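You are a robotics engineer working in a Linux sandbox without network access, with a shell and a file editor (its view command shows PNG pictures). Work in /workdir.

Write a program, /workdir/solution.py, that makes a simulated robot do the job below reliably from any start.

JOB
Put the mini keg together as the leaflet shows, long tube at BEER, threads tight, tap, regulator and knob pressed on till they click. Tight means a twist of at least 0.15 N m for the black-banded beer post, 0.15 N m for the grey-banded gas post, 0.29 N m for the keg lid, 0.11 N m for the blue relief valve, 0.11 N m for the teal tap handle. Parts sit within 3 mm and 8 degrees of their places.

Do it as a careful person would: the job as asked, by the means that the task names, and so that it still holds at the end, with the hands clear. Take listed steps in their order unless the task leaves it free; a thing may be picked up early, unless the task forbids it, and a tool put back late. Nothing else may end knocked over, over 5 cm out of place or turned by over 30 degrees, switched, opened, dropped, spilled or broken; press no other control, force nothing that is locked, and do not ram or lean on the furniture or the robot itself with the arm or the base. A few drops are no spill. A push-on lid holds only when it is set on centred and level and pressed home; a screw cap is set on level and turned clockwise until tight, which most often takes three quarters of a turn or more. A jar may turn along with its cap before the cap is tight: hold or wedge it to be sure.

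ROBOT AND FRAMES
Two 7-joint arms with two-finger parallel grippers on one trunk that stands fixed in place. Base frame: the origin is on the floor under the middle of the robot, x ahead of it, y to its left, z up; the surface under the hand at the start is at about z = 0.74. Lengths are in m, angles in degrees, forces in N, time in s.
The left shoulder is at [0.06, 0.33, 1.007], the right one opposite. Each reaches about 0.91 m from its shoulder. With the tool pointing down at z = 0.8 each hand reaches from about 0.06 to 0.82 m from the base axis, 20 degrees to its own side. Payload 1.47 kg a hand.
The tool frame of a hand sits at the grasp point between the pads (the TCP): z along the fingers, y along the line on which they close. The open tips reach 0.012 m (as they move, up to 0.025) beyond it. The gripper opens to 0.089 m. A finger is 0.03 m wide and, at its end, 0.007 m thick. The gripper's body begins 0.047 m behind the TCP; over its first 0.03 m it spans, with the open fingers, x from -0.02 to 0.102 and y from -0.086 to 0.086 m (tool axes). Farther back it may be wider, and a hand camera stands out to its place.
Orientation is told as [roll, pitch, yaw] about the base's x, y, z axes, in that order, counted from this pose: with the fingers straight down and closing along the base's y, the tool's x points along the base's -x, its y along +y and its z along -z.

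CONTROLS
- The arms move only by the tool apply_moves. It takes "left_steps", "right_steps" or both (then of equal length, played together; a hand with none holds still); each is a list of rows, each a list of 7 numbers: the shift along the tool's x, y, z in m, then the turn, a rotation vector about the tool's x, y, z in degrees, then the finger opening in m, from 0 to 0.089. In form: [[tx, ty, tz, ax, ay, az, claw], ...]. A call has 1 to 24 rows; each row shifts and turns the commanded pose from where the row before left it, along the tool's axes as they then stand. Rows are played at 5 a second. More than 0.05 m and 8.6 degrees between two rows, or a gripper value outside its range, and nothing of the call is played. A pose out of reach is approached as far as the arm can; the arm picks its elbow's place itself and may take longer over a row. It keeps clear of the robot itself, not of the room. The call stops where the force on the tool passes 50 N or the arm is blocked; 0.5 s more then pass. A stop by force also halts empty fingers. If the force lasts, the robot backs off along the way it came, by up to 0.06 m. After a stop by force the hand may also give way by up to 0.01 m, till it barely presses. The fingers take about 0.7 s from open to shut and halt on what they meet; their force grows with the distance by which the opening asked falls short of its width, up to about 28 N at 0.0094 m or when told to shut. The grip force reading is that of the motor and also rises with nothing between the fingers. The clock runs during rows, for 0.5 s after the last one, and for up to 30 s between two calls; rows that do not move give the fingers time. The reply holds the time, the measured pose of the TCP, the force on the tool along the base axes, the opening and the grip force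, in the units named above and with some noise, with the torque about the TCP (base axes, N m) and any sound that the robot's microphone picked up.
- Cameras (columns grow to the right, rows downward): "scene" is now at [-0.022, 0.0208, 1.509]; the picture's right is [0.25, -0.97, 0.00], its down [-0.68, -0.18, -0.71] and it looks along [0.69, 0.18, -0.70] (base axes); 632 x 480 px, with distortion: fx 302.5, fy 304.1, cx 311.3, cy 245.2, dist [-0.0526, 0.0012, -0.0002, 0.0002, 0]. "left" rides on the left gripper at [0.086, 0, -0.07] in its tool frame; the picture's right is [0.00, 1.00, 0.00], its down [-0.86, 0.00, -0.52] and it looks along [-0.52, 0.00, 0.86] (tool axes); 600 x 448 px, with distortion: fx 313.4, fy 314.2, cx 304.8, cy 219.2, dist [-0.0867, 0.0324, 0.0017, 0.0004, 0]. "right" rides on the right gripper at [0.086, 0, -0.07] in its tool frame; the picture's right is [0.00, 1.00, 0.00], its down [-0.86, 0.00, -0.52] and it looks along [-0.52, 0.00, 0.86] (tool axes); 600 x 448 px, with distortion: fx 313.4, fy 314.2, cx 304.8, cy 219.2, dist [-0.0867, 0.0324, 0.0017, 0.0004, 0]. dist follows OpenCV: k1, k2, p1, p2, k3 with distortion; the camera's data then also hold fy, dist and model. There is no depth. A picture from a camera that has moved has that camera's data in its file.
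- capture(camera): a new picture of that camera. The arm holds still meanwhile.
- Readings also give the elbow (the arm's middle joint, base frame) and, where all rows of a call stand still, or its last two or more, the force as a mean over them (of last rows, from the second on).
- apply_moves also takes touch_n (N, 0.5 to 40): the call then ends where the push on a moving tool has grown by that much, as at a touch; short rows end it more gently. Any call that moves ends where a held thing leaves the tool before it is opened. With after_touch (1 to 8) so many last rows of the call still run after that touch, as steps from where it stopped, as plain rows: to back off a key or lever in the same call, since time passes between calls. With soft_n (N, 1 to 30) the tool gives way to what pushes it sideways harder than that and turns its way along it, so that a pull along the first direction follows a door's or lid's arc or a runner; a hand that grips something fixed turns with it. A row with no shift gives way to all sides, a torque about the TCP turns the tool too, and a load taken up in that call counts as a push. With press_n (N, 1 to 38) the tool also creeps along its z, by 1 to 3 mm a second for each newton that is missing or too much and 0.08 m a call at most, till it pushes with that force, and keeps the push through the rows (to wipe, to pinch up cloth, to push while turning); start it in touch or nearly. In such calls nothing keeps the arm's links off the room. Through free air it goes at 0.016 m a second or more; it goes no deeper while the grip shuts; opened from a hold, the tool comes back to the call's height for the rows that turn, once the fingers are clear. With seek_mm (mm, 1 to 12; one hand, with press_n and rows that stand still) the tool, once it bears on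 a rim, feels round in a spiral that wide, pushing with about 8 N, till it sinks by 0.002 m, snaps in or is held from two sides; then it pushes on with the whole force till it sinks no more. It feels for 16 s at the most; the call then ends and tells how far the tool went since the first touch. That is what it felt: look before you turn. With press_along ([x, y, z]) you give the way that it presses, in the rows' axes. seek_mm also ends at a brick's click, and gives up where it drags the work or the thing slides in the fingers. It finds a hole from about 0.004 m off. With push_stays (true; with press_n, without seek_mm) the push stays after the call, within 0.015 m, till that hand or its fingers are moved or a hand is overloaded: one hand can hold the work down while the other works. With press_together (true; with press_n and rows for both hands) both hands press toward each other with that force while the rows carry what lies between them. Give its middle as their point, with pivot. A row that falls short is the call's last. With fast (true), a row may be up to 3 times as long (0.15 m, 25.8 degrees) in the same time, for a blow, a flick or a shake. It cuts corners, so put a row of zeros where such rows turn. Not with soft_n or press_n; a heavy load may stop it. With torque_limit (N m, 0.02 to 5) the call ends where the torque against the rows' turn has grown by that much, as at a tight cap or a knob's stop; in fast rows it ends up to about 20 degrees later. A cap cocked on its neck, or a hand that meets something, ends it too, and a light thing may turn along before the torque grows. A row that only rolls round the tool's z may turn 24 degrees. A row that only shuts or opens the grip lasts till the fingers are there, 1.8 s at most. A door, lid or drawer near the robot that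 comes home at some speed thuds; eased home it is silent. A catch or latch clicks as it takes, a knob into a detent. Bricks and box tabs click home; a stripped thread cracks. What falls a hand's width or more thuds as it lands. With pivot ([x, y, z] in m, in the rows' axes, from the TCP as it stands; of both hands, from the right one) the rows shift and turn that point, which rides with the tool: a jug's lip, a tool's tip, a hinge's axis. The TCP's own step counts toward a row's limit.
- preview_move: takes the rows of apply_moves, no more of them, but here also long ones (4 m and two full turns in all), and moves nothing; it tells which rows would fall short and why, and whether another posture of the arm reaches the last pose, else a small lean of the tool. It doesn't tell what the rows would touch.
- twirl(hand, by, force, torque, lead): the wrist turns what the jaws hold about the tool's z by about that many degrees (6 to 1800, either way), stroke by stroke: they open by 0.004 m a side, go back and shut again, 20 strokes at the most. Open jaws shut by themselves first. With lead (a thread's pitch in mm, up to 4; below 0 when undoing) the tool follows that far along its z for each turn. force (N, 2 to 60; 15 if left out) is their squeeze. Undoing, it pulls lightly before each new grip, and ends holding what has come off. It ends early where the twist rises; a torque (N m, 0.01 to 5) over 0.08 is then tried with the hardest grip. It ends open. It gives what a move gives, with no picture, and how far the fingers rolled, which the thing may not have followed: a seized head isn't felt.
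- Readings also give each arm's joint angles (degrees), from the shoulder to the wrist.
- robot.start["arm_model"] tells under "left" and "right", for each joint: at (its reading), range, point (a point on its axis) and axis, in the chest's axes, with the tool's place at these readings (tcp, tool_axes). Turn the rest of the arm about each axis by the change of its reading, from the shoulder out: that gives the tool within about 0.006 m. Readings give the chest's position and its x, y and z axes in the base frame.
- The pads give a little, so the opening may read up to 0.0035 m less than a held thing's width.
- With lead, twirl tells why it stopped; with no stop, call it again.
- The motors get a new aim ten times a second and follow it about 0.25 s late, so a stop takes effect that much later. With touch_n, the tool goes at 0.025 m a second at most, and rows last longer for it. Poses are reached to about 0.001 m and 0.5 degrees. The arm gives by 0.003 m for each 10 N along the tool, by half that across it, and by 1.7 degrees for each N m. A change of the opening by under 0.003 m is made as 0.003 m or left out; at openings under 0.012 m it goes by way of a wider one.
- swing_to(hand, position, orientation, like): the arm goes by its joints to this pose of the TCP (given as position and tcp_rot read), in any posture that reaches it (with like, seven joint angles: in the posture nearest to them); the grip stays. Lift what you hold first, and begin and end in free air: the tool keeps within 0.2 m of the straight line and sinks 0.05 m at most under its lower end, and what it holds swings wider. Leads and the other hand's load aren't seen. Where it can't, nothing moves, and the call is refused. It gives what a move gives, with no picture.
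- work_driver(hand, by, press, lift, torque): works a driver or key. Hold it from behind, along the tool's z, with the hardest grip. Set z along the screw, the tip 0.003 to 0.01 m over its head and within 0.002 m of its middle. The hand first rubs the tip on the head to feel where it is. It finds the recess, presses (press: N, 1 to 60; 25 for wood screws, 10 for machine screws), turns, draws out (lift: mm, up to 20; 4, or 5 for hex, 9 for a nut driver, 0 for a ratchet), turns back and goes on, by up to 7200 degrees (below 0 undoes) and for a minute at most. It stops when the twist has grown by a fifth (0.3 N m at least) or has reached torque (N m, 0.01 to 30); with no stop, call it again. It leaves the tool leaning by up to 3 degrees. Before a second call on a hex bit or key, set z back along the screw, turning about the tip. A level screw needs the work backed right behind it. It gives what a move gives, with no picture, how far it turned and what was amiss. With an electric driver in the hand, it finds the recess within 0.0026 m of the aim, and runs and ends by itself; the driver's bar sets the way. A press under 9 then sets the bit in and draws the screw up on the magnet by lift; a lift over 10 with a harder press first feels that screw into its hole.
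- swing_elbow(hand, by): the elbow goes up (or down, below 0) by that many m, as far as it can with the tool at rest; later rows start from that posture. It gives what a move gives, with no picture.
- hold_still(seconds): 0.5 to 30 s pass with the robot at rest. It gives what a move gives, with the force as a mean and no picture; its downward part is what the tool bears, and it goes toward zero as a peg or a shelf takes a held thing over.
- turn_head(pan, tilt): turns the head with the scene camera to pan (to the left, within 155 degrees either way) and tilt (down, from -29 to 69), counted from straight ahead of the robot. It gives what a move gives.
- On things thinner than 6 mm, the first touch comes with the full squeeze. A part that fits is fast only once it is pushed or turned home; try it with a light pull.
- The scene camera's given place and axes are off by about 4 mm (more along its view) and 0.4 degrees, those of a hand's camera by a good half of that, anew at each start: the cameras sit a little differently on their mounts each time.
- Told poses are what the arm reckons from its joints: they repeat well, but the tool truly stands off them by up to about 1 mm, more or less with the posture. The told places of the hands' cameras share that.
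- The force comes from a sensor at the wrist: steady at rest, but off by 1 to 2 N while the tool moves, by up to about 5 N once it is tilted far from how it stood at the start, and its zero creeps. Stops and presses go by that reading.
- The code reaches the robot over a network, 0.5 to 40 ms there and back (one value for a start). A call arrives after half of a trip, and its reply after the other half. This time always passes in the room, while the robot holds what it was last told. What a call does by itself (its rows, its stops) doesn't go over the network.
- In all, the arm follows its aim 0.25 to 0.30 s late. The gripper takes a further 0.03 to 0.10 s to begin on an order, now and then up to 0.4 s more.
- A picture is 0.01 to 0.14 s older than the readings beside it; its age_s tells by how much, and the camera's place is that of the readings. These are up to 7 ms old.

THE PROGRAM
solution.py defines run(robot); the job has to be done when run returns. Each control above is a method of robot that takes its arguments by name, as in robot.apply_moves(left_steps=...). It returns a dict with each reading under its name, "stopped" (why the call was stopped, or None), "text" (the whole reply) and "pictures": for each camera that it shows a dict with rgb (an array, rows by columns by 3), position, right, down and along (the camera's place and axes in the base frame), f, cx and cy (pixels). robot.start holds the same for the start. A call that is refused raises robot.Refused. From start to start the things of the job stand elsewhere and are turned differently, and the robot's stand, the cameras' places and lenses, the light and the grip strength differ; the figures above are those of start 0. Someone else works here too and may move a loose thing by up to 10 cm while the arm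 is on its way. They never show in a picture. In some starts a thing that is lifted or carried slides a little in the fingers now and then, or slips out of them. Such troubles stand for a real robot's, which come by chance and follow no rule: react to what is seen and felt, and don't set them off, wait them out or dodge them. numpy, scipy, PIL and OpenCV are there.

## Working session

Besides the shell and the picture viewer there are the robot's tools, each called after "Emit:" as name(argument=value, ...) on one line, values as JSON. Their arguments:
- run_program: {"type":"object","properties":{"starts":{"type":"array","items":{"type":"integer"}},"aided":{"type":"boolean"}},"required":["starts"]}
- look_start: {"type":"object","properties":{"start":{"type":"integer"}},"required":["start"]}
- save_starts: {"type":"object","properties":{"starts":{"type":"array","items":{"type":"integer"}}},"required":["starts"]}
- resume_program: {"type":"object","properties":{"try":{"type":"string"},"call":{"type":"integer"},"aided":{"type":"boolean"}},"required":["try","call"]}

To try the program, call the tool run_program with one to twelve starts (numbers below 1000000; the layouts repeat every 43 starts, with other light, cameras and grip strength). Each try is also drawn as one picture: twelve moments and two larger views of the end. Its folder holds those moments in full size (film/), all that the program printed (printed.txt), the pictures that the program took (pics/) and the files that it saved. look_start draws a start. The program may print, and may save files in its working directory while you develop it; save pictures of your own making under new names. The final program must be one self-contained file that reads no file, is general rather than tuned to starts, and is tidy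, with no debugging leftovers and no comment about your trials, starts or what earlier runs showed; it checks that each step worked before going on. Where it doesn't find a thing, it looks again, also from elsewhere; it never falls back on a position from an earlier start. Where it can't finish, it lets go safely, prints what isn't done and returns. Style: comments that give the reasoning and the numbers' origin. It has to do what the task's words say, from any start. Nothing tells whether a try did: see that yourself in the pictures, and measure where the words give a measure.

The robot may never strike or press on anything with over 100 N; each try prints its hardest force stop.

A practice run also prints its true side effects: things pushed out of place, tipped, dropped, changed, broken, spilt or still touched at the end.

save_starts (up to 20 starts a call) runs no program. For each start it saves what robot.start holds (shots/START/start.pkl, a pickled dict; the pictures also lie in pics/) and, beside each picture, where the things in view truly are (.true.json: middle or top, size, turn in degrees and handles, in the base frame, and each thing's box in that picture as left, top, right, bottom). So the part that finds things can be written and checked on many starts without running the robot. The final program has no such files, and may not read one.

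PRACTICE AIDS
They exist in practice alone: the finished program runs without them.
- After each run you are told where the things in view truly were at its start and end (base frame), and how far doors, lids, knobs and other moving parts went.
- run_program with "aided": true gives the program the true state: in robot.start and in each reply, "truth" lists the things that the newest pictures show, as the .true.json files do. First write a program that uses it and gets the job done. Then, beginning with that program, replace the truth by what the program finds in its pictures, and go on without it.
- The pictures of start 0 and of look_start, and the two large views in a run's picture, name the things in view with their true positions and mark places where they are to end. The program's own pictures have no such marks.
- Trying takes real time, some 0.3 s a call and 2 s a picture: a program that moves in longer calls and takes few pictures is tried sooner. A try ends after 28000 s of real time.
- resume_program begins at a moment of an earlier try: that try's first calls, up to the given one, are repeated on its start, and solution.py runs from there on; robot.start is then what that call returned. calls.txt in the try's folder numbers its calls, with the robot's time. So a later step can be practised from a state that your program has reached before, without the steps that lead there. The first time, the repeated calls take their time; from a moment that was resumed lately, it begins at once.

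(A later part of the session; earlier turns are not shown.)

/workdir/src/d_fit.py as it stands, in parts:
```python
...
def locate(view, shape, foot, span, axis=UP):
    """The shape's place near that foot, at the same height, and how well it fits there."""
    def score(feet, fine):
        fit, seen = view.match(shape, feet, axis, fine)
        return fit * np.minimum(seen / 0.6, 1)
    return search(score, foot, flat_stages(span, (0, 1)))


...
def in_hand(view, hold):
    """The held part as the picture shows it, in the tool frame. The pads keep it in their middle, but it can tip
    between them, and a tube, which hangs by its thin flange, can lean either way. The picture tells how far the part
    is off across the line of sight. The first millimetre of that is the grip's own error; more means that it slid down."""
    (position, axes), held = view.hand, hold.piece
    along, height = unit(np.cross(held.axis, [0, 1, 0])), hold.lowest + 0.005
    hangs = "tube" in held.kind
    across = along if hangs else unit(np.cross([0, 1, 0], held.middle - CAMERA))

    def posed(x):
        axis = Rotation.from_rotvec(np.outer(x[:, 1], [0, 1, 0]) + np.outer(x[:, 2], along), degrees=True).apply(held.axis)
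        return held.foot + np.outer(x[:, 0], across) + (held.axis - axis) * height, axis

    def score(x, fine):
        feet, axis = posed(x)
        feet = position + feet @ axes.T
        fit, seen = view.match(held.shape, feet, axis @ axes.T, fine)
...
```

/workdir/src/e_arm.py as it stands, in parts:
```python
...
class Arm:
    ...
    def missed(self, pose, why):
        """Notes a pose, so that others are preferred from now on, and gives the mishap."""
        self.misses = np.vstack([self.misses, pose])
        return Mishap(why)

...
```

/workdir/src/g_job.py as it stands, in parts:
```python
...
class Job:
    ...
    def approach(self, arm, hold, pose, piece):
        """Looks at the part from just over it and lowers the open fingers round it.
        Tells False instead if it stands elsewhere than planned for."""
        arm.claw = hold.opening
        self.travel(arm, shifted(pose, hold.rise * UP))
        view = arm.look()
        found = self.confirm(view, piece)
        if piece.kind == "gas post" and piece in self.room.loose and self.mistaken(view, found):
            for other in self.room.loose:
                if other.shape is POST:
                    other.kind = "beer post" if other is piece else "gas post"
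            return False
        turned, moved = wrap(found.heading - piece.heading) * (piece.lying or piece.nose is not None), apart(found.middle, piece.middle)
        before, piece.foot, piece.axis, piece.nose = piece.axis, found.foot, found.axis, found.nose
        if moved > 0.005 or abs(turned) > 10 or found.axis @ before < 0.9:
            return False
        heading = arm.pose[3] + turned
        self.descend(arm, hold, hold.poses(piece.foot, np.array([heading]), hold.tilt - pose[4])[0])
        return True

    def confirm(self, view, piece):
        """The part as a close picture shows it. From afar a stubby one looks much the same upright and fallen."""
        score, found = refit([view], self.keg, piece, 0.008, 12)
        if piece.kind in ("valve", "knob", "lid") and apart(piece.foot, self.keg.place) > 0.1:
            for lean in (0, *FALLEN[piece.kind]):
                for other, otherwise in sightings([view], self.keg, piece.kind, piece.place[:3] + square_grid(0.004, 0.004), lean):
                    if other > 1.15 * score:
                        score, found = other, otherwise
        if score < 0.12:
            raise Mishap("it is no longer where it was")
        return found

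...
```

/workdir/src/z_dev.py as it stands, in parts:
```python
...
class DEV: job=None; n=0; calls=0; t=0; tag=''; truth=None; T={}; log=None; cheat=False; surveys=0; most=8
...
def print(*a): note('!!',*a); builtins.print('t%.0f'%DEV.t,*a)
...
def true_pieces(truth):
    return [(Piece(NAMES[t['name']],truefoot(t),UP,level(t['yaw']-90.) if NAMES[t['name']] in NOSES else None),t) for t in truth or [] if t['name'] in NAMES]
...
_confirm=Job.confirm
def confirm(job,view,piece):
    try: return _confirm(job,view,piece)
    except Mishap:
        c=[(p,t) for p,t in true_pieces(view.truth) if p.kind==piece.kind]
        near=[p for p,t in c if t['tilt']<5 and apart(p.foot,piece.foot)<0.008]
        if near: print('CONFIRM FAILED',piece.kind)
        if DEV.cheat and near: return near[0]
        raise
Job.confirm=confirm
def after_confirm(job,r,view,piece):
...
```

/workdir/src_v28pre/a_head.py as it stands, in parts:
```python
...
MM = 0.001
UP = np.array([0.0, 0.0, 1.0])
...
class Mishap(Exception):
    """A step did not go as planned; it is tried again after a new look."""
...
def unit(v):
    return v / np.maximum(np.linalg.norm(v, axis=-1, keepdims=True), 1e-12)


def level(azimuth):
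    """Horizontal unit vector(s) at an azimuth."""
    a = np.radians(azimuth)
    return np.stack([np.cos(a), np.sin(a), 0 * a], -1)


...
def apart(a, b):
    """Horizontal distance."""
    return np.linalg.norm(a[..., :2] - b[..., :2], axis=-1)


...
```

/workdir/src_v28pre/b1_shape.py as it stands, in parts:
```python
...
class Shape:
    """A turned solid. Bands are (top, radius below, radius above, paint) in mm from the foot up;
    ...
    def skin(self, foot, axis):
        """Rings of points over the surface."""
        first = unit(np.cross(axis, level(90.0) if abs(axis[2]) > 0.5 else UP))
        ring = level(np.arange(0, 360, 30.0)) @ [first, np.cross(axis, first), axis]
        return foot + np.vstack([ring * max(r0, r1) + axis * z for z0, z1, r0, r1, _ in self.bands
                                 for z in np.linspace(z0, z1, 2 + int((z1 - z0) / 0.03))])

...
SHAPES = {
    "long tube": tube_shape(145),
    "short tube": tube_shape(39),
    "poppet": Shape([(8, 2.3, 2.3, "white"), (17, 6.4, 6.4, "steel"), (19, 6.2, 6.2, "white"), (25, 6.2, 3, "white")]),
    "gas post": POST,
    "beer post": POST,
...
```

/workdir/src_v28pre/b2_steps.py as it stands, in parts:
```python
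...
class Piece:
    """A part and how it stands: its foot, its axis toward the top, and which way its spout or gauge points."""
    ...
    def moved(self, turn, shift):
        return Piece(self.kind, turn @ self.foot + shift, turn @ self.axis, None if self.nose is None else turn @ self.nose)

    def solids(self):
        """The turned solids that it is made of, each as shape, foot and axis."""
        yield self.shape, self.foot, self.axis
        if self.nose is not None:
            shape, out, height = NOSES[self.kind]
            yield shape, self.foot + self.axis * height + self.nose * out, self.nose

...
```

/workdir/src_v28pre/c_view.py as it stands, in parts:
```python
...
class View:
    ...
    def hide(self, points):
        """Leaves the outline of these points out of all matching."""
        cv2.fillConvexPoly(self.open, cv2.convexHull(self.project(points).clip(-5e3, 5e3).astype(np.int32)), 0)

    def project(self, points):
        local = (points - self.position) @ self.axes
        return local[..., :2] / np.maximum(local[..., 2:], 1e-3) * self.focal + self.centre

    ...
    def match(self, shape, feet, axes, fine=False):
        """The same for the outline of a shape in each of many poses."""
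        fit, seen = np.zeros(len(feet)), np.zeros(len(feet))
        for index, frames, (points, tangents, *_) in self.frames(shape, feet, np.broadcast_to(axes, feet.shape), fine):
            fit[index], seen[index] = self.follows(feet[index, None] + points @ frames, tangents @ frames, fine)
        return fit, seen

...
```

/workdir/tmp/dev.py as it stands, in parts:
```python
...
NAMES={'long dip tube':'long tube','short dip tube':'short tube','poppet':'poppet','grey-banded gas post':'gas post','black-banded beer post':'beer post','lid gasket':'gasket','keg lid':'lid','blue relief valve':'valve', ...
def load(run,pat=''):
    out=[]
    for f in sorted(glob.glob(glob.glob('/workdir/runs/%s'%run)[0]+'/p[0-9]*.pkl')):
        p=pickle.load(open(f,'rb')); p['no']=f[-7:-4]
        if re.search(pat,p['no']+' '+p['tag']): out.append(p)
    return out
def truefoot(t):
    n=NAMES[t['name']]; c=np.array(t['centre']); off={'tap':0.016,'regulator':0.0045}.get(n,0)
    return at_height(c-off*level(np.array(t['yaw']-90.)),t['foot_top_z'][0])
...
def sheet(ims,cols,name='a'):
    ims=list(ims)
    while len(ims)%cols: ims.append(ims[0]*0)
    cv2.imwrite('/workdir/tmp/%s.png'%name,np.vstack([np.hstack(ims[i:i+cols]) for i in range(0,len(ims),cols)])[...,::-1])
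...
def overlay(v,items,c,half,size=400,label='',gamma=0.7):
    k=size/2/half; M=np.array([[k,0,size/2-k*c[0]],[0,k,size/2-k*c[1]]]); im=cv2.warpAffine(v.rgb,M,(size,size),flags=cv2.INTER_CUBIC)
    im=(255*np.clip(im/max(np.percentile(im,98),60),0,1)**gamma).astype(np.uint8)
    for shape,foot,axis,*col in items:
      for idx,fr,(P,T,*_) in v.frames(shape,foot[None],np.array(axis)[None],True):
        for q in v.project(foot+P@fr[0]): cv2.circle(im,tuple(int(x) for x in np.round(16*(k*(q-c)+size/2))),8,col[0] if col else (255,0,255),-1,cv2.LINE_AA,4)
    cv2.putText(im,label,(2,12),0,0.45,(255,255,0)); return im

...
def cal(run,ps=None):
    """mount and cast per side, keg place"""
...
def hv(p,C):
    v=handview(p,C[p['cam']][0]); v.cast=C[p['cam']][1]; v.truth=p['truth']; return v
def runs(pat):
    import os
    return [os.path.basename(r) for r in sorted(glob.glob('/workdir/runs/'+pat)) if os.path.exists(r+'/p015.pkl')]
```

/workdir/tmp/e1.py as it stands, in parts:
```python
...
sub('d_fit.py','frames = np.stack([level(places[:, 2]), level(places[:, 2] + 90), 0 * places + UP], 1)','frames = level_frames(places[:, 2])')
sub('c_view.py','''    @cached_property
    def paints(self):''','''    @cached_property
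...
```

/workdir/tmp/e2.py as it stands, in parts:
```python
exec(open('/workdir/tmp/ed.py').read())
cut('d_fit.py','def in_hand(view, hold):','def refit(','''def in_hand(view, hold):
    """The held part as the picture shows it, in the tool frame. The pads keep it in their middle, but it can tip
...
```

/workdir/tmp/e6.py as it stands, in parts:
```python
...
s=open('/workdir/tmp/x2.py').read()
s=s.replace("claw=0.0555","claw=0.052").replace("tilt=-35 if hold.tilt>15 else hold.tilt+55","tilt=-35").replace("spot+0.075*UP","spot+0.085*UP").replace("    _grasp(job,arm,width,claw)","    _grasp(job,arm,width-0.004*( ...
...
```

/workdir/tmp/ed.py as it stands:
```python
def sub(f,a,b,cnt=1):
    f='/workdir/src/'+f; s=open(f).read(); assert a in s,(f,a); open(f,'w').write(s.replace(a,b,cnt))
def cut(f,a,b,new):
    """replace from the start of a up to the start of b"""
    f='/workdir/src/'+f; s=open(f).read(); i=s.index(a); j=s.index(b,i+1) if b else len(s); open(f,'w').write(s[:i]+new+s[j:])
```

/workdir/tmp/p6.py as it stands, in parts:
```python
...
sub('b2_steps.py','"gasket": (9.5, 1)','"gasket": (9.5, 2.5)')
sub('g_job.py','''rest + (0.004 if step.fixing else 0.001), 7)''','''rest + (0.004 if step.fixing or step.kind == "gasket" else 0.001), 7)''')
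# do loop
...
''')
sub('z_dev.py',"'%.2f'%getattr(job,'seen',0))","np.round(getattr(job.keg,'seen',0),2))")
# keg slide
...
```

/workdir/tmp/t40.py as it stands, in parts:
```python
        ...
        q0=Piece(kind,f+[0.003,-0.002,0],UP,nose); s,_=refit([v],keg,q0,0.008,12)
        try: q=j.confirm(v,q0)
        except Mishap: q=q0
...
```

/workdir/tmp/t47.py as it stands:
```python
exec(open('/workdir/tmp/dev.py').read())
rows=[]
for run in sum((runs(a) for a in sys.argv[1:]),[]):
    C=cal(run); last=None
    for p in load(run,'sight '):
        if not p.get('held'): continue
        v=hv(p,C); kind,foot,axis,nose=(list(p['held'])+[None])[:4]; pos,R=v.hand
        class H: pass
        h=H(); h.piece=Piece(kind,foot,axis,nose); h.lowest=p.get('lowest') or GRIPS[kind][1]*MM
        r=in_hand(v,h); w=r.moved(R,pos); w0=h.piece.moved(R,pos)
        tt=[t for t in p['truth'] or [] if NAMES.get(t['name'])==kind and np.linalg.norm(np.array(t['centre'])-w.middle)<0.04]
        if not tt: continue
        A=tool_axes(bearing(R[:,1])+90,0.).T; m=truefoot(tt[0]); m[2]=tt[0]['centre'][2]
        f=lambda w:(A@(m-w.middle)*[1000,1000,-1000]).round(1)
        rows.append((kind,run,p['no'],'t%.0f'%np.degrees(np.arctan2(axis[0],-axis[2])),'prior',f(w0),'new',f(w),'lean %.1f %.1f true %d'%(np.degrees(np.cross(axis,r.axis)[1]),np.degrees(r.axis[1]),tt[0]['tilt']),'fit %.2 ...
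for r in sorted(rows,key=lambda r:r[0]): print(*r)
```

View /workdir/tmp/a.png

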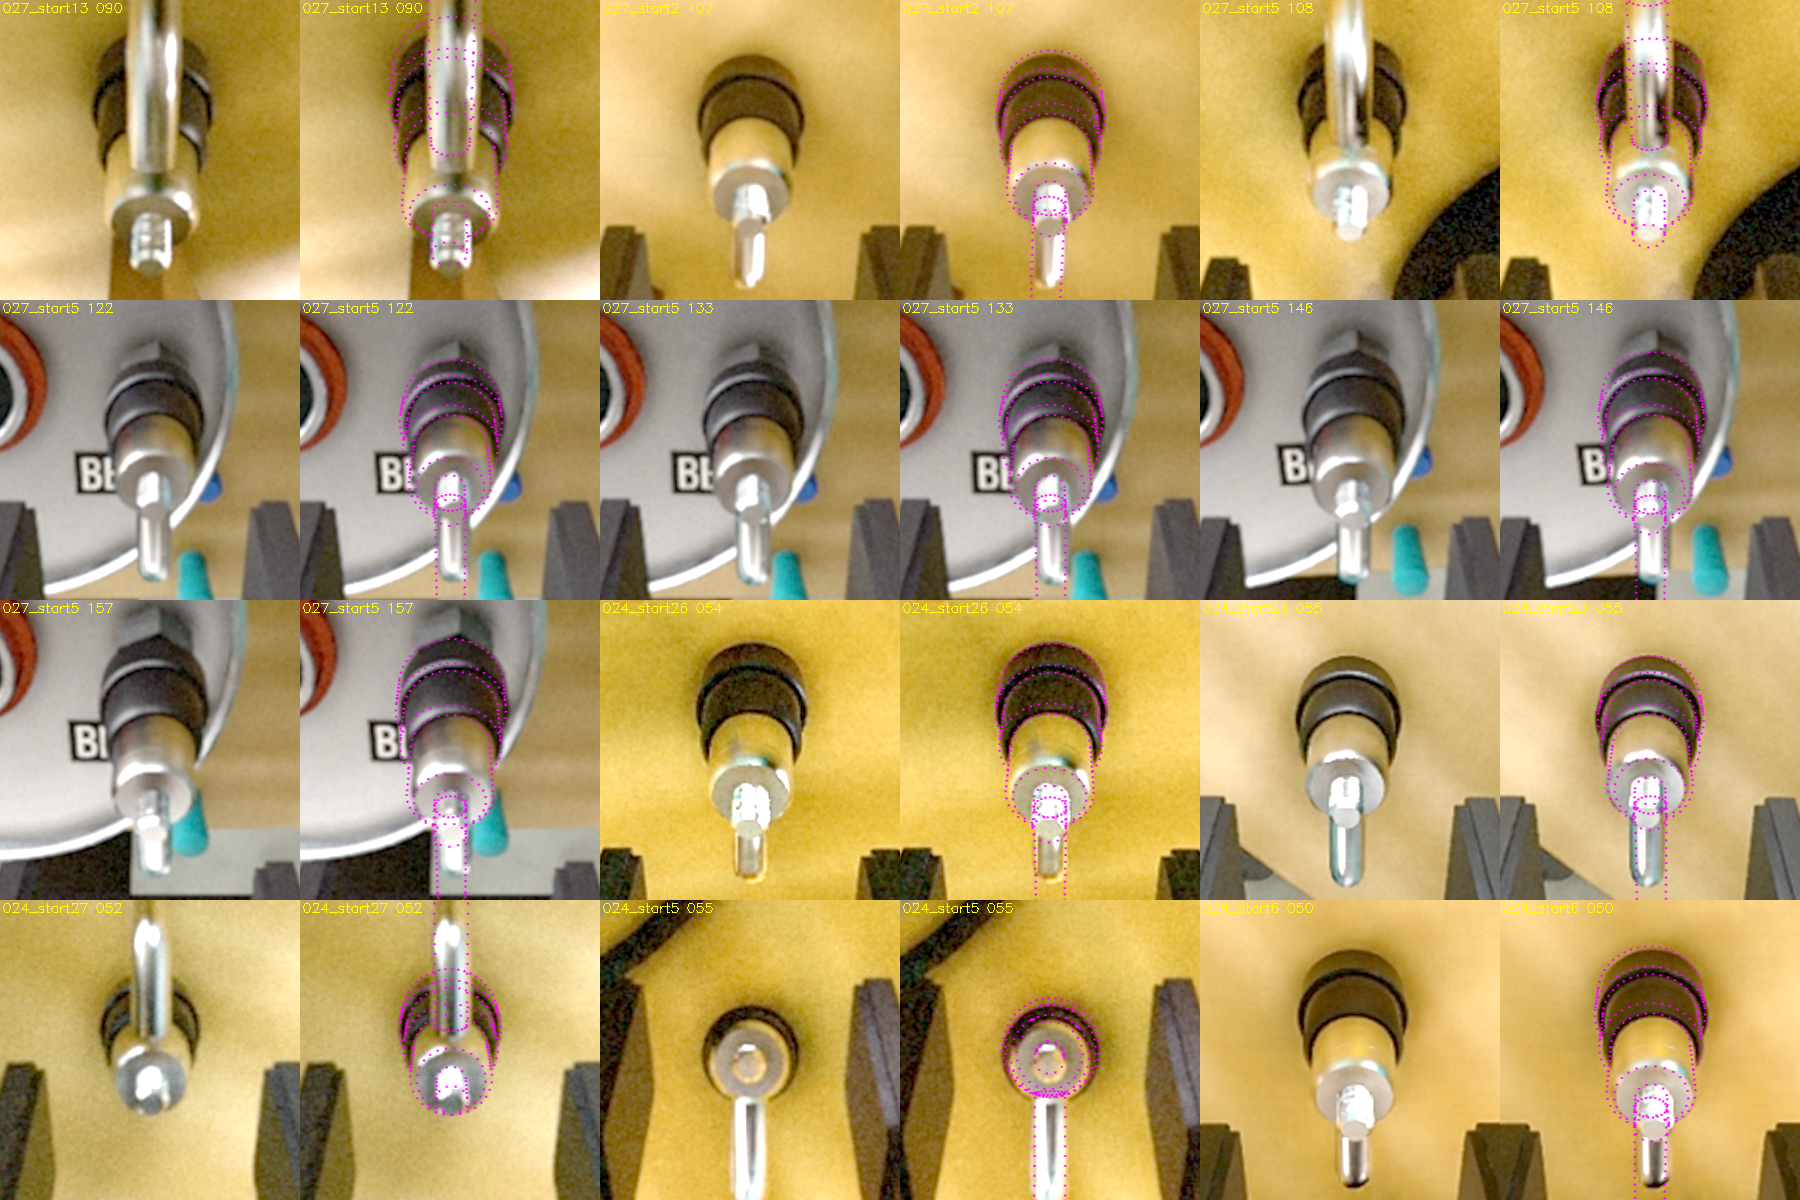

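```bash
cd /workdir; cat > tmp/t51.py <<'E'
exec(open('/workdir/tmp/dev.py').read())
obs=[];ims=[]
for run in sum([runs(a) for a in sys.argv[1:]],[]):
    ps=load(run,'sweep|approach|view_keg'); C=cal(run)
    for p in ps:
        ts=[t for t in p['truth'] or [] if NAMES.get(t['name'])=='tap' and t['tilt']<2]
        if not ts: continue
        v=hv(p,C); t=ts[0]; f=truefoot(t); n=level(t['yaw']-90.); s=unit(v.position-f)
        side=abs(s@np.cross(UP,n)); d=np.linalg.norm(v.position-f)
        px=v.project(f+0.03*UP+0.02*n)
        if side>0.5 and 40<px[0]<560 and 40<px[1]<400: obs.append((d/side,v,f,n,run+p['no']))
obs.sort(key=lambda o:o[0]); print(t)
for _,v,f,n,l in obs[:12]:
    q=Piece('tap',f,UP,n); h=0.05/np.linalg.norm(v.position-f)*313
    ims.append(overlay(v,[],v.project(f+0.03*UP+0.016*n),h,300,l,0.55)); ims.append(overlay(v,list(q.solids()),v.project(f+0.03*UP+0.016*n),h,300,l,0.55))
sheet(ims,6)
best=[]
for droop in (0,10,15,20,25,30,40):
  for hgt in (40,42,44,46):
    for L in (36,40,44):
        sh=Shape([(L,4.2,4.2,'steel')]); tot=0
        for _,v,f,n,l in obs[:25]:
            a=unit(n-np.tan(np.radians(droop))*UP); ft,_=locate(v,SHAPES['tap'],f,0.002) if not hasattr(v,'ft') else (v.ft,0); v.ft=ft
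            tot+=v.match(sh,(ft+0.011*n+hgt*MM*UP)[None],a,True)[0][0]
        best.append((round(tot/25,3),droop,hgt,L))
print(sorted(best)[::-1][:10])
E
python3 tmp/t51.py '027*' '026*' '025*' '024*'
```

```text
{'name': 'black beer tap', 'centre': [0.686, -0.255, 0.772], 'size': [0.032, 0.064, 0.064], 'yaw': -85.0, 'tilt': 0, 'foot_top_z': [0.74, 0.804]}
[(np.float64(0.037), 10, 46, 36), (np.float64(0.036), 10, 46, 40), (np.float64(0.036), 0, 44, 36), (np.float64(0.035), 15, 46, 40), (np.float64(0.035), 0, 44, 40), (np.float64(0.034), 15, 46, 36), (np.float64(0.032), 15, 46, 44), (np.float64(0.032), 0, 42, 36), (np.float64(0.031), 10, 44, 36), (np.float64(0.03), 10, 46, 44)]
```

View /workdir/tmp/a.png

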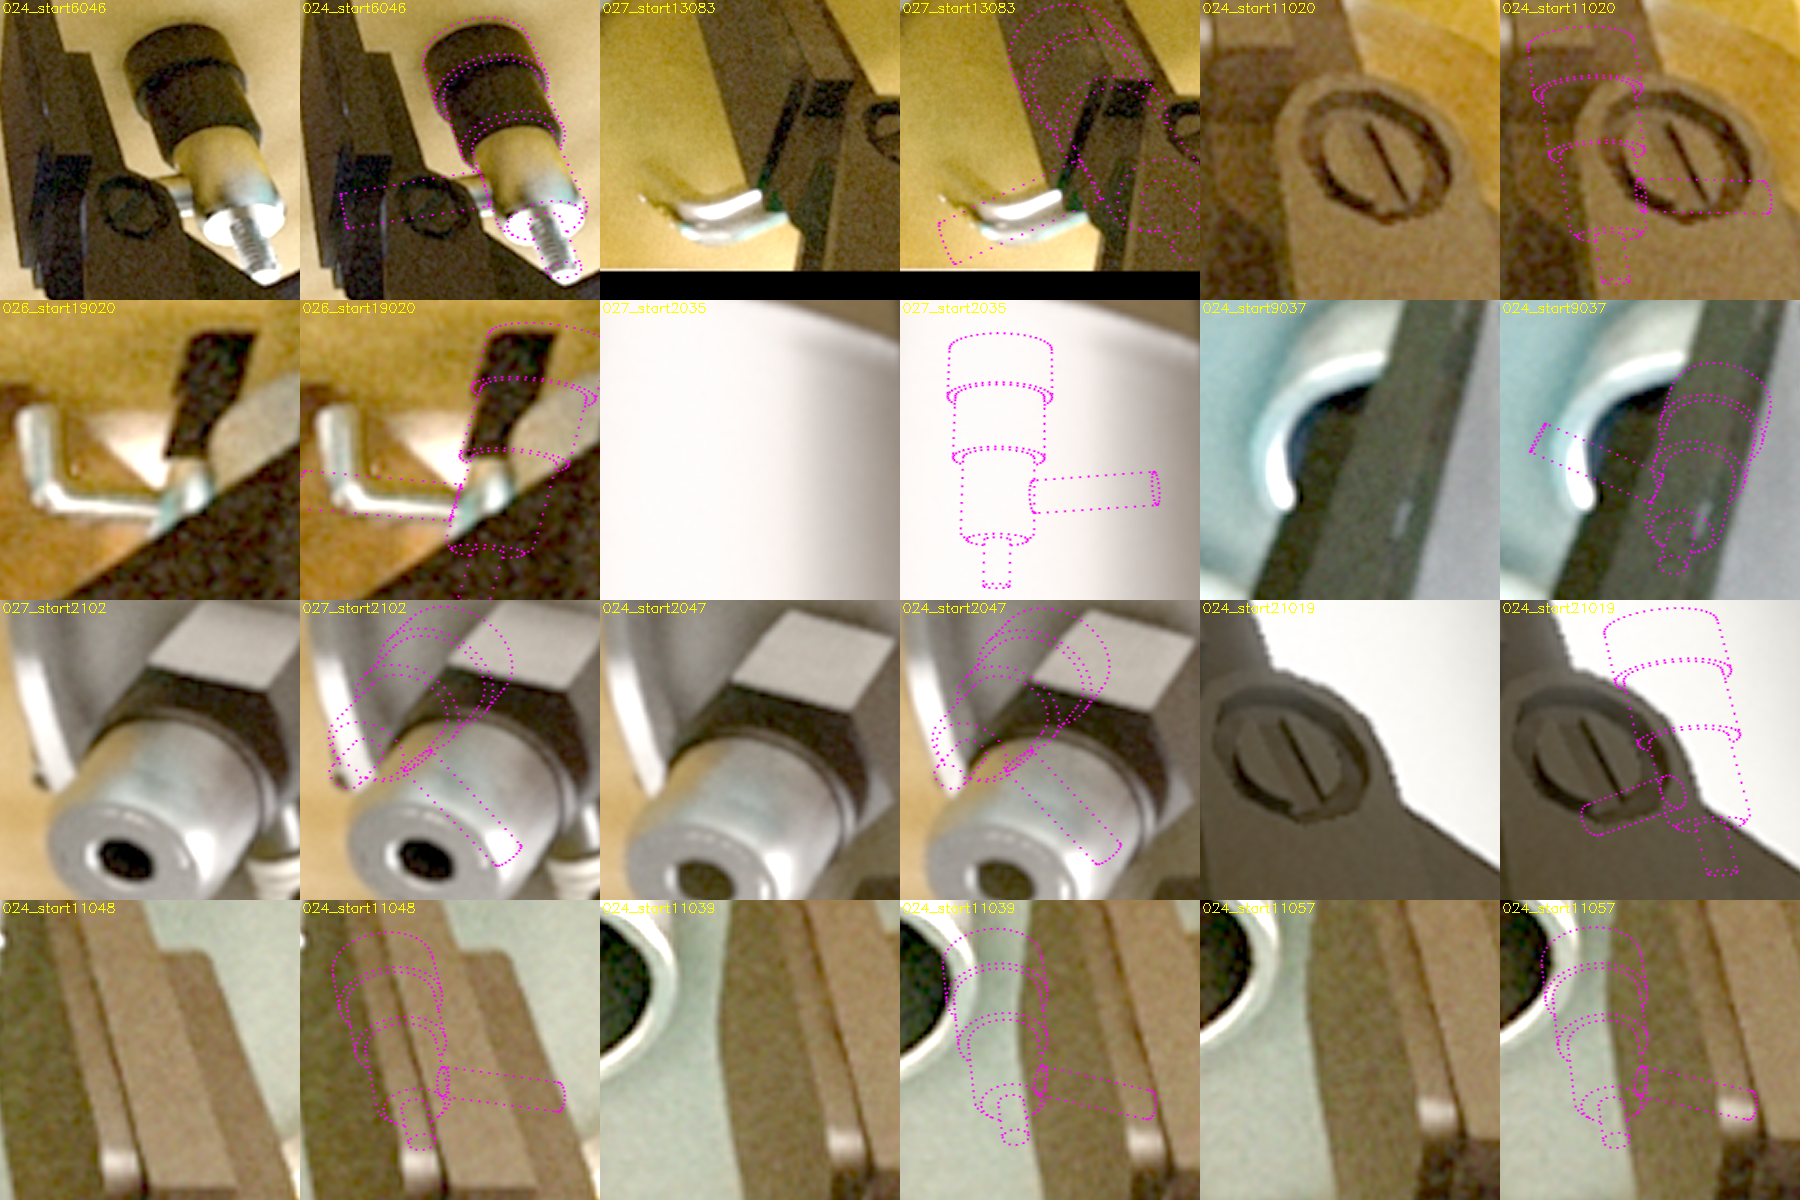

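```bash
cd /workdir; python3 - <<'E'
exec(open('tmp/ed.py').read())
sub('c_view.py','''    def project(self, points):''','''    def hide_nose(self, piece):
        """Leaves out a spout or gauge that stands before its part's body; tells whether there is one."""
        noses = [shape.skin(foot, axis) for shape, foot, axis in piece.solids() if axis is piece.nose and axis @ unit(self.position - foot) > 0.2]
        for points in noses:
            self.hide(points)
        return bool(noses)

    def project(self, points):''')
sub('d_fit.py','''    hangs = "tube" in held.kind
''','''    hangs = "tube" in held.kind
    view.hide_nose(held.moved(axes, position))
''')
sub('g_job.py','''        if score < 0.12:
''','''        if found.upright and view.hide_nose(found):
            found.foot, fit = locate(view, found.shape, piece.foot, 0.008)
            score = max(score, fit / 2)
        if score < 0.12:
''')
E
timeout 560 python3 tmp/t40.py '027*' '026*' '025*' '024*' 2>&1 | grep -i "tap\|regul" | cut -c1-200;  timeout 560 python3 tmp/t47.py '027*' 2>&1 | grep "tap\|regul" | cut -c1-200
```

```text
027_start13 090 tap s 0.13 err 3.7 nose 1 lean 0
tap 17 score min 0.13 med 0.36 err med 0.9 max 3.7 [ 1.  2.  2.  0.  1.  2. -2.  0.  0. -1.  1.  1. -1. -2. -1.  1. -2.]
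regulator 16 score min 0.26 med 0.37 err med 0.8 max 1.7 [-1.  0. -1.  0.  0. -3.  1. -2. -2.  0. -3.  0.  3. -3. -1. -3.]
regulator 027_start13 094 t10 prior [-0.5 -0.4  0.3] new [-0.4 -0.4  0.3] lean -0.5 0.0 true 0 fit 0.53
regulator 027_start2 121 t10 prior [-0.6 -0.2 -0. ] new [ 0.4 -0.2 -0. ] lean 0.0 0.0 true 0 fit 0.55
tap 027_start13 091 t-20 prior [-0.  -0.4  0.2] new [-0.  -0.4  0.2] lean 0.0 0.0 true 0 fit 0.11
tap 027_start2 108 t0 prior [-1.   0.2  0.9] new [0.4 0.2 0.9] lean -1.0 0.0 true 0 fit 0.47
tap 027_start5 109 t-10 prior [-0.9  0.5  0.5] new [-0.6  0.5  0.5] lean -1.0 0.0 true 0 fit 0.34
tap 027_start5 111 t-9 prior [-7.3  0.9  6.2] new [-3.9  0.9  6.8] lean 20.5 0.0 true 30 fit 0.23
tap 027_start5 112 t-9 prior [-2.3  1.1  1.8] new [-0.5  1.1  1.8] lean 4.5 0.0 true 7 fit 0.30
tap 027_start5 123 t5 prior [ 0.4 -1.2 -1.2] new [ 0.2 -1.2 -1.2] lean -1.5 0.0 true 1 fit 0.47
tap 027_start5 134 t5 prior [ 0.8 -1.  -0. ] new [ 0.1 -1.  -0. ] lean -0.5 0.0 true 0 fit 0.45
tap 027_start5 136 t7 prior [ 2.4 -0.4  2.8] new [-0.1 -0.4  3. ] lean -14.3 0.0 true 13 fit 0.26
tap 027_start5 147 t0 prior [ 1.  -0.4  0. ] new [ 0.  -0.4  0. ] lean -1.5 0.0 true 0 fit 0.47
tap 027_start5 158 t-10 prior [-1.7 -0.6 -0.9] new [-0.8 -0.6 -0.9] lean -2.5 0.0 true 0 fit 0.45
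tap 027_start5 160 t-8 prior [-1.6 -1.1 -8.7] new [ 2.8 -1.1 -5.7] lean 33.7 0.0 true 29 fit 0.28
tap 027_start5 161 t-8 prior [-0.3 -0.2 -0.5] new [ 0.7 -0.2 -0.5] lean 2.0 0.0 true 4 fit 0.42
```

```bash
cd /workdir; python3 - <<'E'
exec(open('tmp/ed.py').read())
sub('g_job.py','''        if score < 0.12:
            raise Mishap("it is no longer where it was")
        return found
''','''        return found if score > 0.12 else None
''')
sub('g_job.py','''        """The part as a close picture shows it. From afar''','''        """The part as a close picture shows it, or None. From afar''')
sub('g_job.py','''        found = self.confirm(view, piece)
''','''        found = self.confirm(view, piece)
        if not found:
            raise arm.missed(pose, "it is no longer where it was")
''')
cut('z_dev.py','def confirm(job,view,piece):','Job.confirm=confirm','''def confirm(job,view,piece):
    r=_confirm(job,view,piece)
    if r: return r
    c=[(p,t) for p,t in true_pieces(view.truth) if p.kind==piece.kind]
    near=[p for p,t in c if t['tilt']<5 and apart(p.foot,piece.foot)<0.008]
    if near: print('CONFIRM FAILED',piece.kind)
    if DEV.cheat and near: return near[0]
''')
sub('z_dev.py','''    c=[(p,t) for p,t in true_pieces(view.truth) if p.kind==piece.kind]
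    if c:
''','''    c=[(p,t) for p,t in true_pieces(view.truth) if p.kind==piece.kind]
    if c and r:
''')
E
sed -i 's/        try: q=j.confirm(v,q0)/        q=j.confirm(v,q0) or q0/; /except Mishap: q=q0/d' tmp/t40.py; sh tmp/build.sh dev True
```

```text
2097 solution.py
```

Emit:
run_program(starts=[2,5,19,25], aided=true)

```text
start 2: the program ran to its end; ended at 722 s after 394 calls; force stops 0; side effects: none; picture: runs/028_start2/film.png
truly, at the start (base frame, m): long dip tube middle [0.696, 0.306, 0.82], turned -101.0 degrees; poppet middle [0.678, 0.212, 0.772], turned -101.0 degrees; short dip tube middle [0.667, 0.102, 0.759], turned -91.0 degrees; poppet middle [0.669, 0.165, 0.772], turned -101.0 degrees; lid gasket middle [0.562, 0.207, 0.743], turned -52.0 degrees; black-banded beer post middle [0.814, 0.259, 0.76], turned 111.0 degrees; black beer tap middle [0.754, -0.206, 0.772], turned 123.0 degrees; grey-banded gas post middle [0.554, 0.106, 0.76], turned 50.0 degrees; grey gas regulator middle [0.711, -0.399, 0.772], turned -54.0 degrees; keg lid middle [0.621, -0.209, 0.749], turned -111.0 degrees; blue relief valve middle [0.48, 0.003, 0.75], turned 71.0 degrees; teal tap handle middle [0.457, -0.095, 0.767], turned -50.0 degrees; yellow pressure knob middle [0.527, -0.414, 0.747], turned 106.0 degrees; mini keg middle [0.65, -0.05, 0.843], turned -90.0 degrees; valve rest middle [0.62, -0.32, 0.745], turned -90.0 degrees; tube stand middle [0.683, 0.235, 0.754], turned -101.0 degrees
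truly, at the end (base frame, m): poppet middle [0.65, -0.119, 0.921], turned -102.0 degrees; poppet middle [0.652, 0.017, 0.921], turned -103.0 degrees; lid gasket middle [0.65, -0.052, 0.903], turned -50.0 degrees; black-banded beer post middle [0.65, -0.119, 0.92], turned 110.0 degrees; black beer tap middle [0.633, -0.118, 0.959], turned -92.0 degrees; grey-banded gas post middle [0.651, 0.017, 0.92], turned 72.0 degrees; grey gas regulator middle [0.647, 0.017, 0.958], turned -89.0 degrees; keg lid middle [0.65, -0.051, 0.915], turned 77.0 degrees; blue relief valve middle [0.65, -0.051, 0.929], turned 96.0 degrees; teal tap handle middle [0.65, -0.119, 1.006], turned -53.0 degrees; yellow pressure knob middle [0.651, 0.017, 0.986], turned 66.0 degrees; blue hose plug middle [0.461, 0.549, 0.748], turned 0.0 degrees; knurled bonnet middle [0.51, -0.65, 0.75], turned 90.0 degrees; worn washer middle [0.51, -0.55, 0.744], turned -90.0 degrees; blue hose plug middle [0.529, 0.549, 0.748], turned 0.0 degrees; blue gas hose middle [0.495, 0.459, 0.744]
t397 NOT HOME gasket [ 0.9 -0.4 -2. ] 19
real 954 cpu 75

start 5: the program ran to its end; ended at 685 s after 364 calls; force stops 0; side effects: none; picture: runs/028_start5/film.png
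truly, at the start (base frame, m): long dip tube middle [0.633, 0.296, 0.82], turned -91.0 degrees; poppet middle [0.631, 0.2, 0.772], turned -91.0 degrees; short dip tube middle [0.782, 0.148, 0.759], turned -72.0 degrees; poppet middle [0.631, 0.152, 0.772], turned -91.0 degrees; lid gasket middle [0.382, 0.082, 0.743], turned 19.0 degrees; black-banded beer post middle [0.45, 0.269, 0.76], turned 0.0 degrees; black beer tap middle [0.573, -0.216, 0.772], turned -36.0 degrees; grey-banded gas post middle [0.538, 0.143, 0.76], turned -162.0 degrees; grey gas regulator middle [0.593, -0.403, 0.772], turned -170.0 degrees; keg lid middle [0.442, -0.256, 0.749], turned 92.0 degrees; blue relief valve middle [0.418, -0.15, 0.75], turned -47.0 degrees; teal tap handle middle [0.346, -0.142, 0.767], turned -172.0 degrees; yellow pressure knob middle [0.415, -0.385, 0.747], turned 43.0 degrees; valve rest middle [0.52, -0.32, 0.745], turned -90.0 degrees; mini keg middle [0.55, -0.05, 0.843], turned -90.0 degrees; worn washer middle [0.41, -0.55, 0.744], turned -90.0 degrees
truly, at the end (base frame, m): poppet middle [0.549, -0.117, 0.921], turned -91.0 degrees; poppet middle [0.551, 0.018, 0.921], turned -92.0 degrees; lid gasket middle [0.549, -0.05, 0.903], turned 70.0 degrees; black-banded beer post middle [0.549, -0.117, 0.92], turned 82.0 degrees; black beer tap middle [0.533, -0.117, 0.959], turned -92.0 degrees; grey-banded gas post middle [0.55, 0.019, 0.92], turned -121.0 degrees; grey gas regulator middle [0.546, 0.018, 0.958], turned -89.0 degrees; keg lid middle [0.55, -0.049, 0.915], turned 108.0 degrees; blue relief valve middle [0.55, -0.049, 0.929], turned -178.0 degrees; teal tap handle middle [0.549, -0.117, 1.006], turned -161.0 degrees; yellow pressure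 knob middle [0.55, 0.019, 0.986], turned 28.0 degrees; blue hose plug middle [0.361, 0.549, 0.748], turned 0.0 degrees; knurled bonnet middle [0.41, -0.65, 0.75], turned 90.0 degrees; blue hose plug middle [0.429, 0.549, 0.748], turned 0.0 degrees; worn washer middle [0.41, -0.55, 0.744], turned -90.0 degrees; red hose plug middle [0.476, 0.549, 0.748], turned 0.0 degrees
t366 NOT HOME gasket [ 0.6 -1.1 -3. ] 15
real 899 cpu 78

start 19: the program ran to its end; ended at 705 s after 374 calls; force stops 0; side effects: none; picture: runs/028_start19/film.png
truly, at the start (base frame, m): long dip tube middle [0.636, 0.22, 0.82], turned -83.0 degrees; poppet middle [0.647, 0.125, 0.772], turned -83.0 degrees; short dip tube middle [0.702, 0.055, 0.745], turned -131.0 degrees; poppet middle [0.653, 0.077, 0.772], turned -83.0 degrees; lid gasket middle [0.417, 0.093, 0.743], turned -12.0 degrees; black-banded beer post middle [0.463, 0.165, 0.76], turned -126.0 degrees; black beer tap middle [0.724, -0.273, 0.772], turned -18.0 degrees; grey-banded gas post middle [0.408, -0.105, 0.76], turned -90.0 degrees; grey gas regulator middle [0.582, -0.35, 0.772], turned 17.0 degrees; keg lid middle [0.52, -0.27, 0.749], turned 71.0 degrees; blue relief valve middle [0.418, -0.196, 0.75], turned -14.0 degrees; teal tap handle middle [0.694, -0.405, 0.767], turned -71.0 degrees; yellow pressure knob middle [0.394, -0.262, 0.747], turned 172.0 degrees; mini keg middle [0.55, -0.1, 0.843], turned -90.0 degrees; tube stand middle [0.645, 0.148, 0.754], turned -83.0 degrees
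truly, at the end (base frame, m): long dip tube middle [0.55, -0.167, 0.844], turned -75.0 degrees; poppet middle [0.55, -0.167, 0.921], turned -86.0 degrees; poppet middle [0.55, -0.032, 0.921], turned -84.0 degrees; lid gasket middle [0.55, -0.1, 0.903], turned -58.0 degrees; black-banded beer post middle [0.55, -0.168, 0.92], turned -110.0 degrees; black beer tap middle [0.534, -0.166, 0.959], turned -95.0 degrees; grey-banded gas post middle [0.55, -0.032, 0.92], turned -160.0 degrees; grey gas regulator middle [0.546, -0.032, 0.958], turned -90.0 degrees; keg lid middle [0.55, -0.1, 0.915], turned 174.0 degrees; blue relief valve middle [0.55, -0.1, 0.929], turned 167.0 degrees; teal tap handle middle [0.55, -0.168, 1.006], turned -82.0 degrees; yellow pressure knob middle [0.55, -0.032, 0.986], turned 164.0 degrees; blue hose plug middle [0.361, 0.498, 0.748], turned 0.0 degrees; worn washer middle [0.41, -0.6, 0.744], turned -90.0 degrees; blue hose plug middle [0.429, 0.498, 0.748], turned 0.0 degrees; knurled bonnet middle [0.41, -0.7, 0.75], turned 90.0 degrees
t46 LYING short tube [0.702, 0.055, 0.745] 85 found
t388 NOT HOME gasket [ 0.2 -0.1 -1. ] 13
real 951 cpu 79

start 25: the program ran to its end; ended at 692 s after 387 calls; force stops 0; side effects: none; picture: runs/028_start25/film.png
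truly, at the start (base frame, m): long dip tube middle [0.599, 0.302, 0.82], turned -111.0 degrees; poppet middle [0.564, 0.212, 0.772], turned -111.0 degrees; short dip tube middle [0.701, 0.251, 0.759], turned 129.0 degrees; poppet middle [0.547, 0.167, 0.772], turned -111.0 degrees; lid gasket middle [0.449, 0.272, 0.743], turned 9.0 degrees; black-banded beer post middle [0.433, 0.139, 0.76], turned 104.0 degrees; black beer tap middle [0.669, -0.242, 0.772], turned 33.0 degrees; grey-banded gas post middle [0.596, 0.384, 0.76], turned -62.0 degrees; grey gas regulator middle [0.757, -0.222, 0.772], turned -96.0 degrees; keg lid middle [0.364, -0.38, 0.749], turned -80.0 degrees; blue relief valve middle [0.382, -0.079, 0.75], turned -43.0 degrees; teal tap handle middle [0.49, -0.14, 0.767], turned 101.0 degrees; yellow pressure knob middle [0.599, -0.228, 0.747], turned -63.0 degrees; mini keg middle [0.55, 0.0, 0.843], turned -90.0 degrees; tube stand middle [0.573, 0.234, 0.754], turned -111.0 degrees; valve rest middle [0.52, -0.27, 0.745], turned -90.0 degrees
truly, at the end (base frame, m): poppet middle [0.549, -0.068, 0.921], turned -111.0 degrees; poppet middle [0.55, 0.068, 0.921], turned -111.0 degrees; lid gasket middle [0.549, 0.0, 0.903], turned 12.0 degrees; black-banded beer post middle [0.549, -0.068, 0.92], turned 128.0 degrees; black beer tap middle [0.533, -0.069, 0.959], turned -89.0 degrees; grey-banded gas post middle [0.55, 0.068, 0.92], turned -48.0 degrees; grey gas regulator middle [0.546, 0.068, 0.958], turned -91.0 degrees; keg lid middle [0.55, 0.0, 0.915], turned -35.0 degrees; blue relief valve middle [0.55, 0.0, 0.929], turned -48.0 degrees; teal tap handle middle [0.549, -0.068, 1.006], turned -107.0 degrees; yellow pressure knob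 middle [0.55, 0.068, 0.986], turned -69.0 degrees; blue hose plug middle [0.361, 0.598, 0.748], turned 0.0 degrees; knurled bonnet middle [0.41, -0.6, 0.75], turned 90.0 degrees; blue hose plug middle [0.429, 0.598, 0.748], turned 0.0 degrees; blue gas hose middle [0.395, 0.509, 0.744]; worn washer middle [0.41, -0.5, 0.744], turned -90.0 degrees
real 982 cpu 134
```

```bash
cd /workdir; cat > tmp/t52.py <<'E'
exec(open('/workdir/tmp/dev.py').read())
for run in sum([runs(a) for a in sys.argv[1:]],[]):
    out=[];last=None
    for p in load(run):
        for t in p['truth'] or []:
            if t['name']=='lid gasket':
                s='%s y%d t%d z%s sz%s'%(t['centre'],t['yaw'],t['tilt'],t['foot_top_z'],t['size'])
                if s!=last: out.append(p['no']+' '+p['tag']+' '+s)
                last=s
    print(run); print('\n'.join(out[:14]))
E
python3 tmp/t52.py '028*' | cut -c1-150; grep -h "TIGHT\|!!" runs/028*/log.txt | cut -c1-100 | head -60; ls runs/028_start2 | grep -v "^p[0-9]"
```

```text
028_start19
001 find_keg long tube [0.417, 0.093, 0.743] y-12 t0 z[0.74, 0.746] sz[0.058, 0.058, 0.006]
039 sight gasket [0.515, -0.119, 0.965] y-58 t0 z[0.961, 0.968] sz[0.058, 0.058, 0.006]
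040 view_keg gasket [0.55, -0.099, 0.911] y-57 t13 z[0.899, 0.923] sz[0.058, 0.058, 0.006]
043 view_keg lid [0.55, -0.1, 0.903] y-58 t0 z[0.9, 0.906] sz[0.058, 0.058, 0.006]
028_start2
001 find_keg long tube [0.562, 0.207, 0.743] y-52 t0 z[0.74, 0.746] sz[0.058, 0.058, 0.006]
036 sight gasket [0.619, -0.072, 0.968] y-54 t1 z[0.964, 0.971] sz[0.058, 0.058, 0.006]
037 view_keg gasket [0.651, -0.049, 0.912] y-51 t19 z[0.898, 0.927] sz[0.058, 0.058, 0.006]
040 approach lid [0.65, -0.05, 0.903] y-49 t0 z[0.9, 0.906] sz[0.058, 0.058, 0.006]
053 view_keg handle [0.65, -0.052, 0.903] y-50 t0 z[0.9, 0.906] sz[0.058, 0.058, 0.006]
028_start25
001 find_keg long tube [0.449, 0.272, 0.743] y9 t0 z[0.74, 0.746] sz[0.058, 0.058, 0.006]
035 sight gasket [0.516, 0.021, 0.965] y14 t1 z[0.962, 0.969] sz[0.058, 0.058, 0.006]
036 view_keg gasket [0.549, 0.0, 0.903] y13 t0 z[0.9, 0.906] sz[0.058, 0.058, 0.006]
040 view_keg lid [0.549, -0.001, 0.903] y12 t0 z[0.9, 0.906] sz[0.058, 0.058, 0.006]
046 view_keg tap [0.549, 0.0, 0.903] y12 t0 z[0.9, 0.906] sz[0.058, 0.058, 0.006]
028_start5
001 find_keg long tube [0.382, 0.082, 0.743] y19 t0 z[0.74, 0.746] sz[0.058, 0.058, 0.006]
036 sight gasket [0.518, -0.025, 0.966] y72 t1 z[0.963, 0.969] sz[0.058, 0.058, 0.006]
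037 view_keg gasket [0.55, -0.05, 0.91] y72 t15 z[0.897, 0.924] sz[0.058, 0.058, 0.006]
040 approach lid [0.549, -0.05, 0.903] y71 t0 z[0.9, 0.906] sz[0.058, 0.058, 0.006]
041 view_keg lid [0.549, -0.05, 0.903] y70 t0 z[0.9, 0.906] sz[0.058, 0.058, 0.006]
!! LYING short tube [0.702, 0.055, 0.745] 85 found
      TIGHT True gas post 0.200 turned 1063
      TIGHT True beer post 0.211 turned 1066
!! NOT HOME gasket [ 0.2 -0.1 -1. ] 13
      TIGHT True lid 0.440 turned 1081
      TIGHT True valve 0.138 turned 1066
      TIGHT True handle 0.140 turned 1067
      TIGHT True gas post 0.184 turned 1059
      TIGHT True beer post 0.190 turned 1064
!! NOT HOME gasket [ 0.9 -0.4 -2. ] 19
      TIGHT True lid 0.400 turned 1086
      TIGHT True valve 0.140 turned 1069
      TIGHT True handle 0.145 turned 1065
      TIGHT True gas post 0.212 turned 1061
      TIGHT False beer post 0.019 turned 719
      TIGHT True beer post 0.232 turned 1039
      TIGHT True lid 0.440 turned 1087
      TIGHT True valve 0.151 turned 1064
      TIGHT True handle 0.162 turned 1062
      TIGHT True gas post 0.202 turned 1075
      TIGHT True beer post 0.206 turned 1045
!! NOT HOME gasket [ 0.6 -1.1 -3. ] 15
      TIGHT True lid 0.400 turned 1085
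      TIGHT True valve 0.190 turned 1072
      TIGHT True handle 0.150 turned 1063
calls.txt
film
film.png
log.txt
pics
printed.txt
solution.py
```

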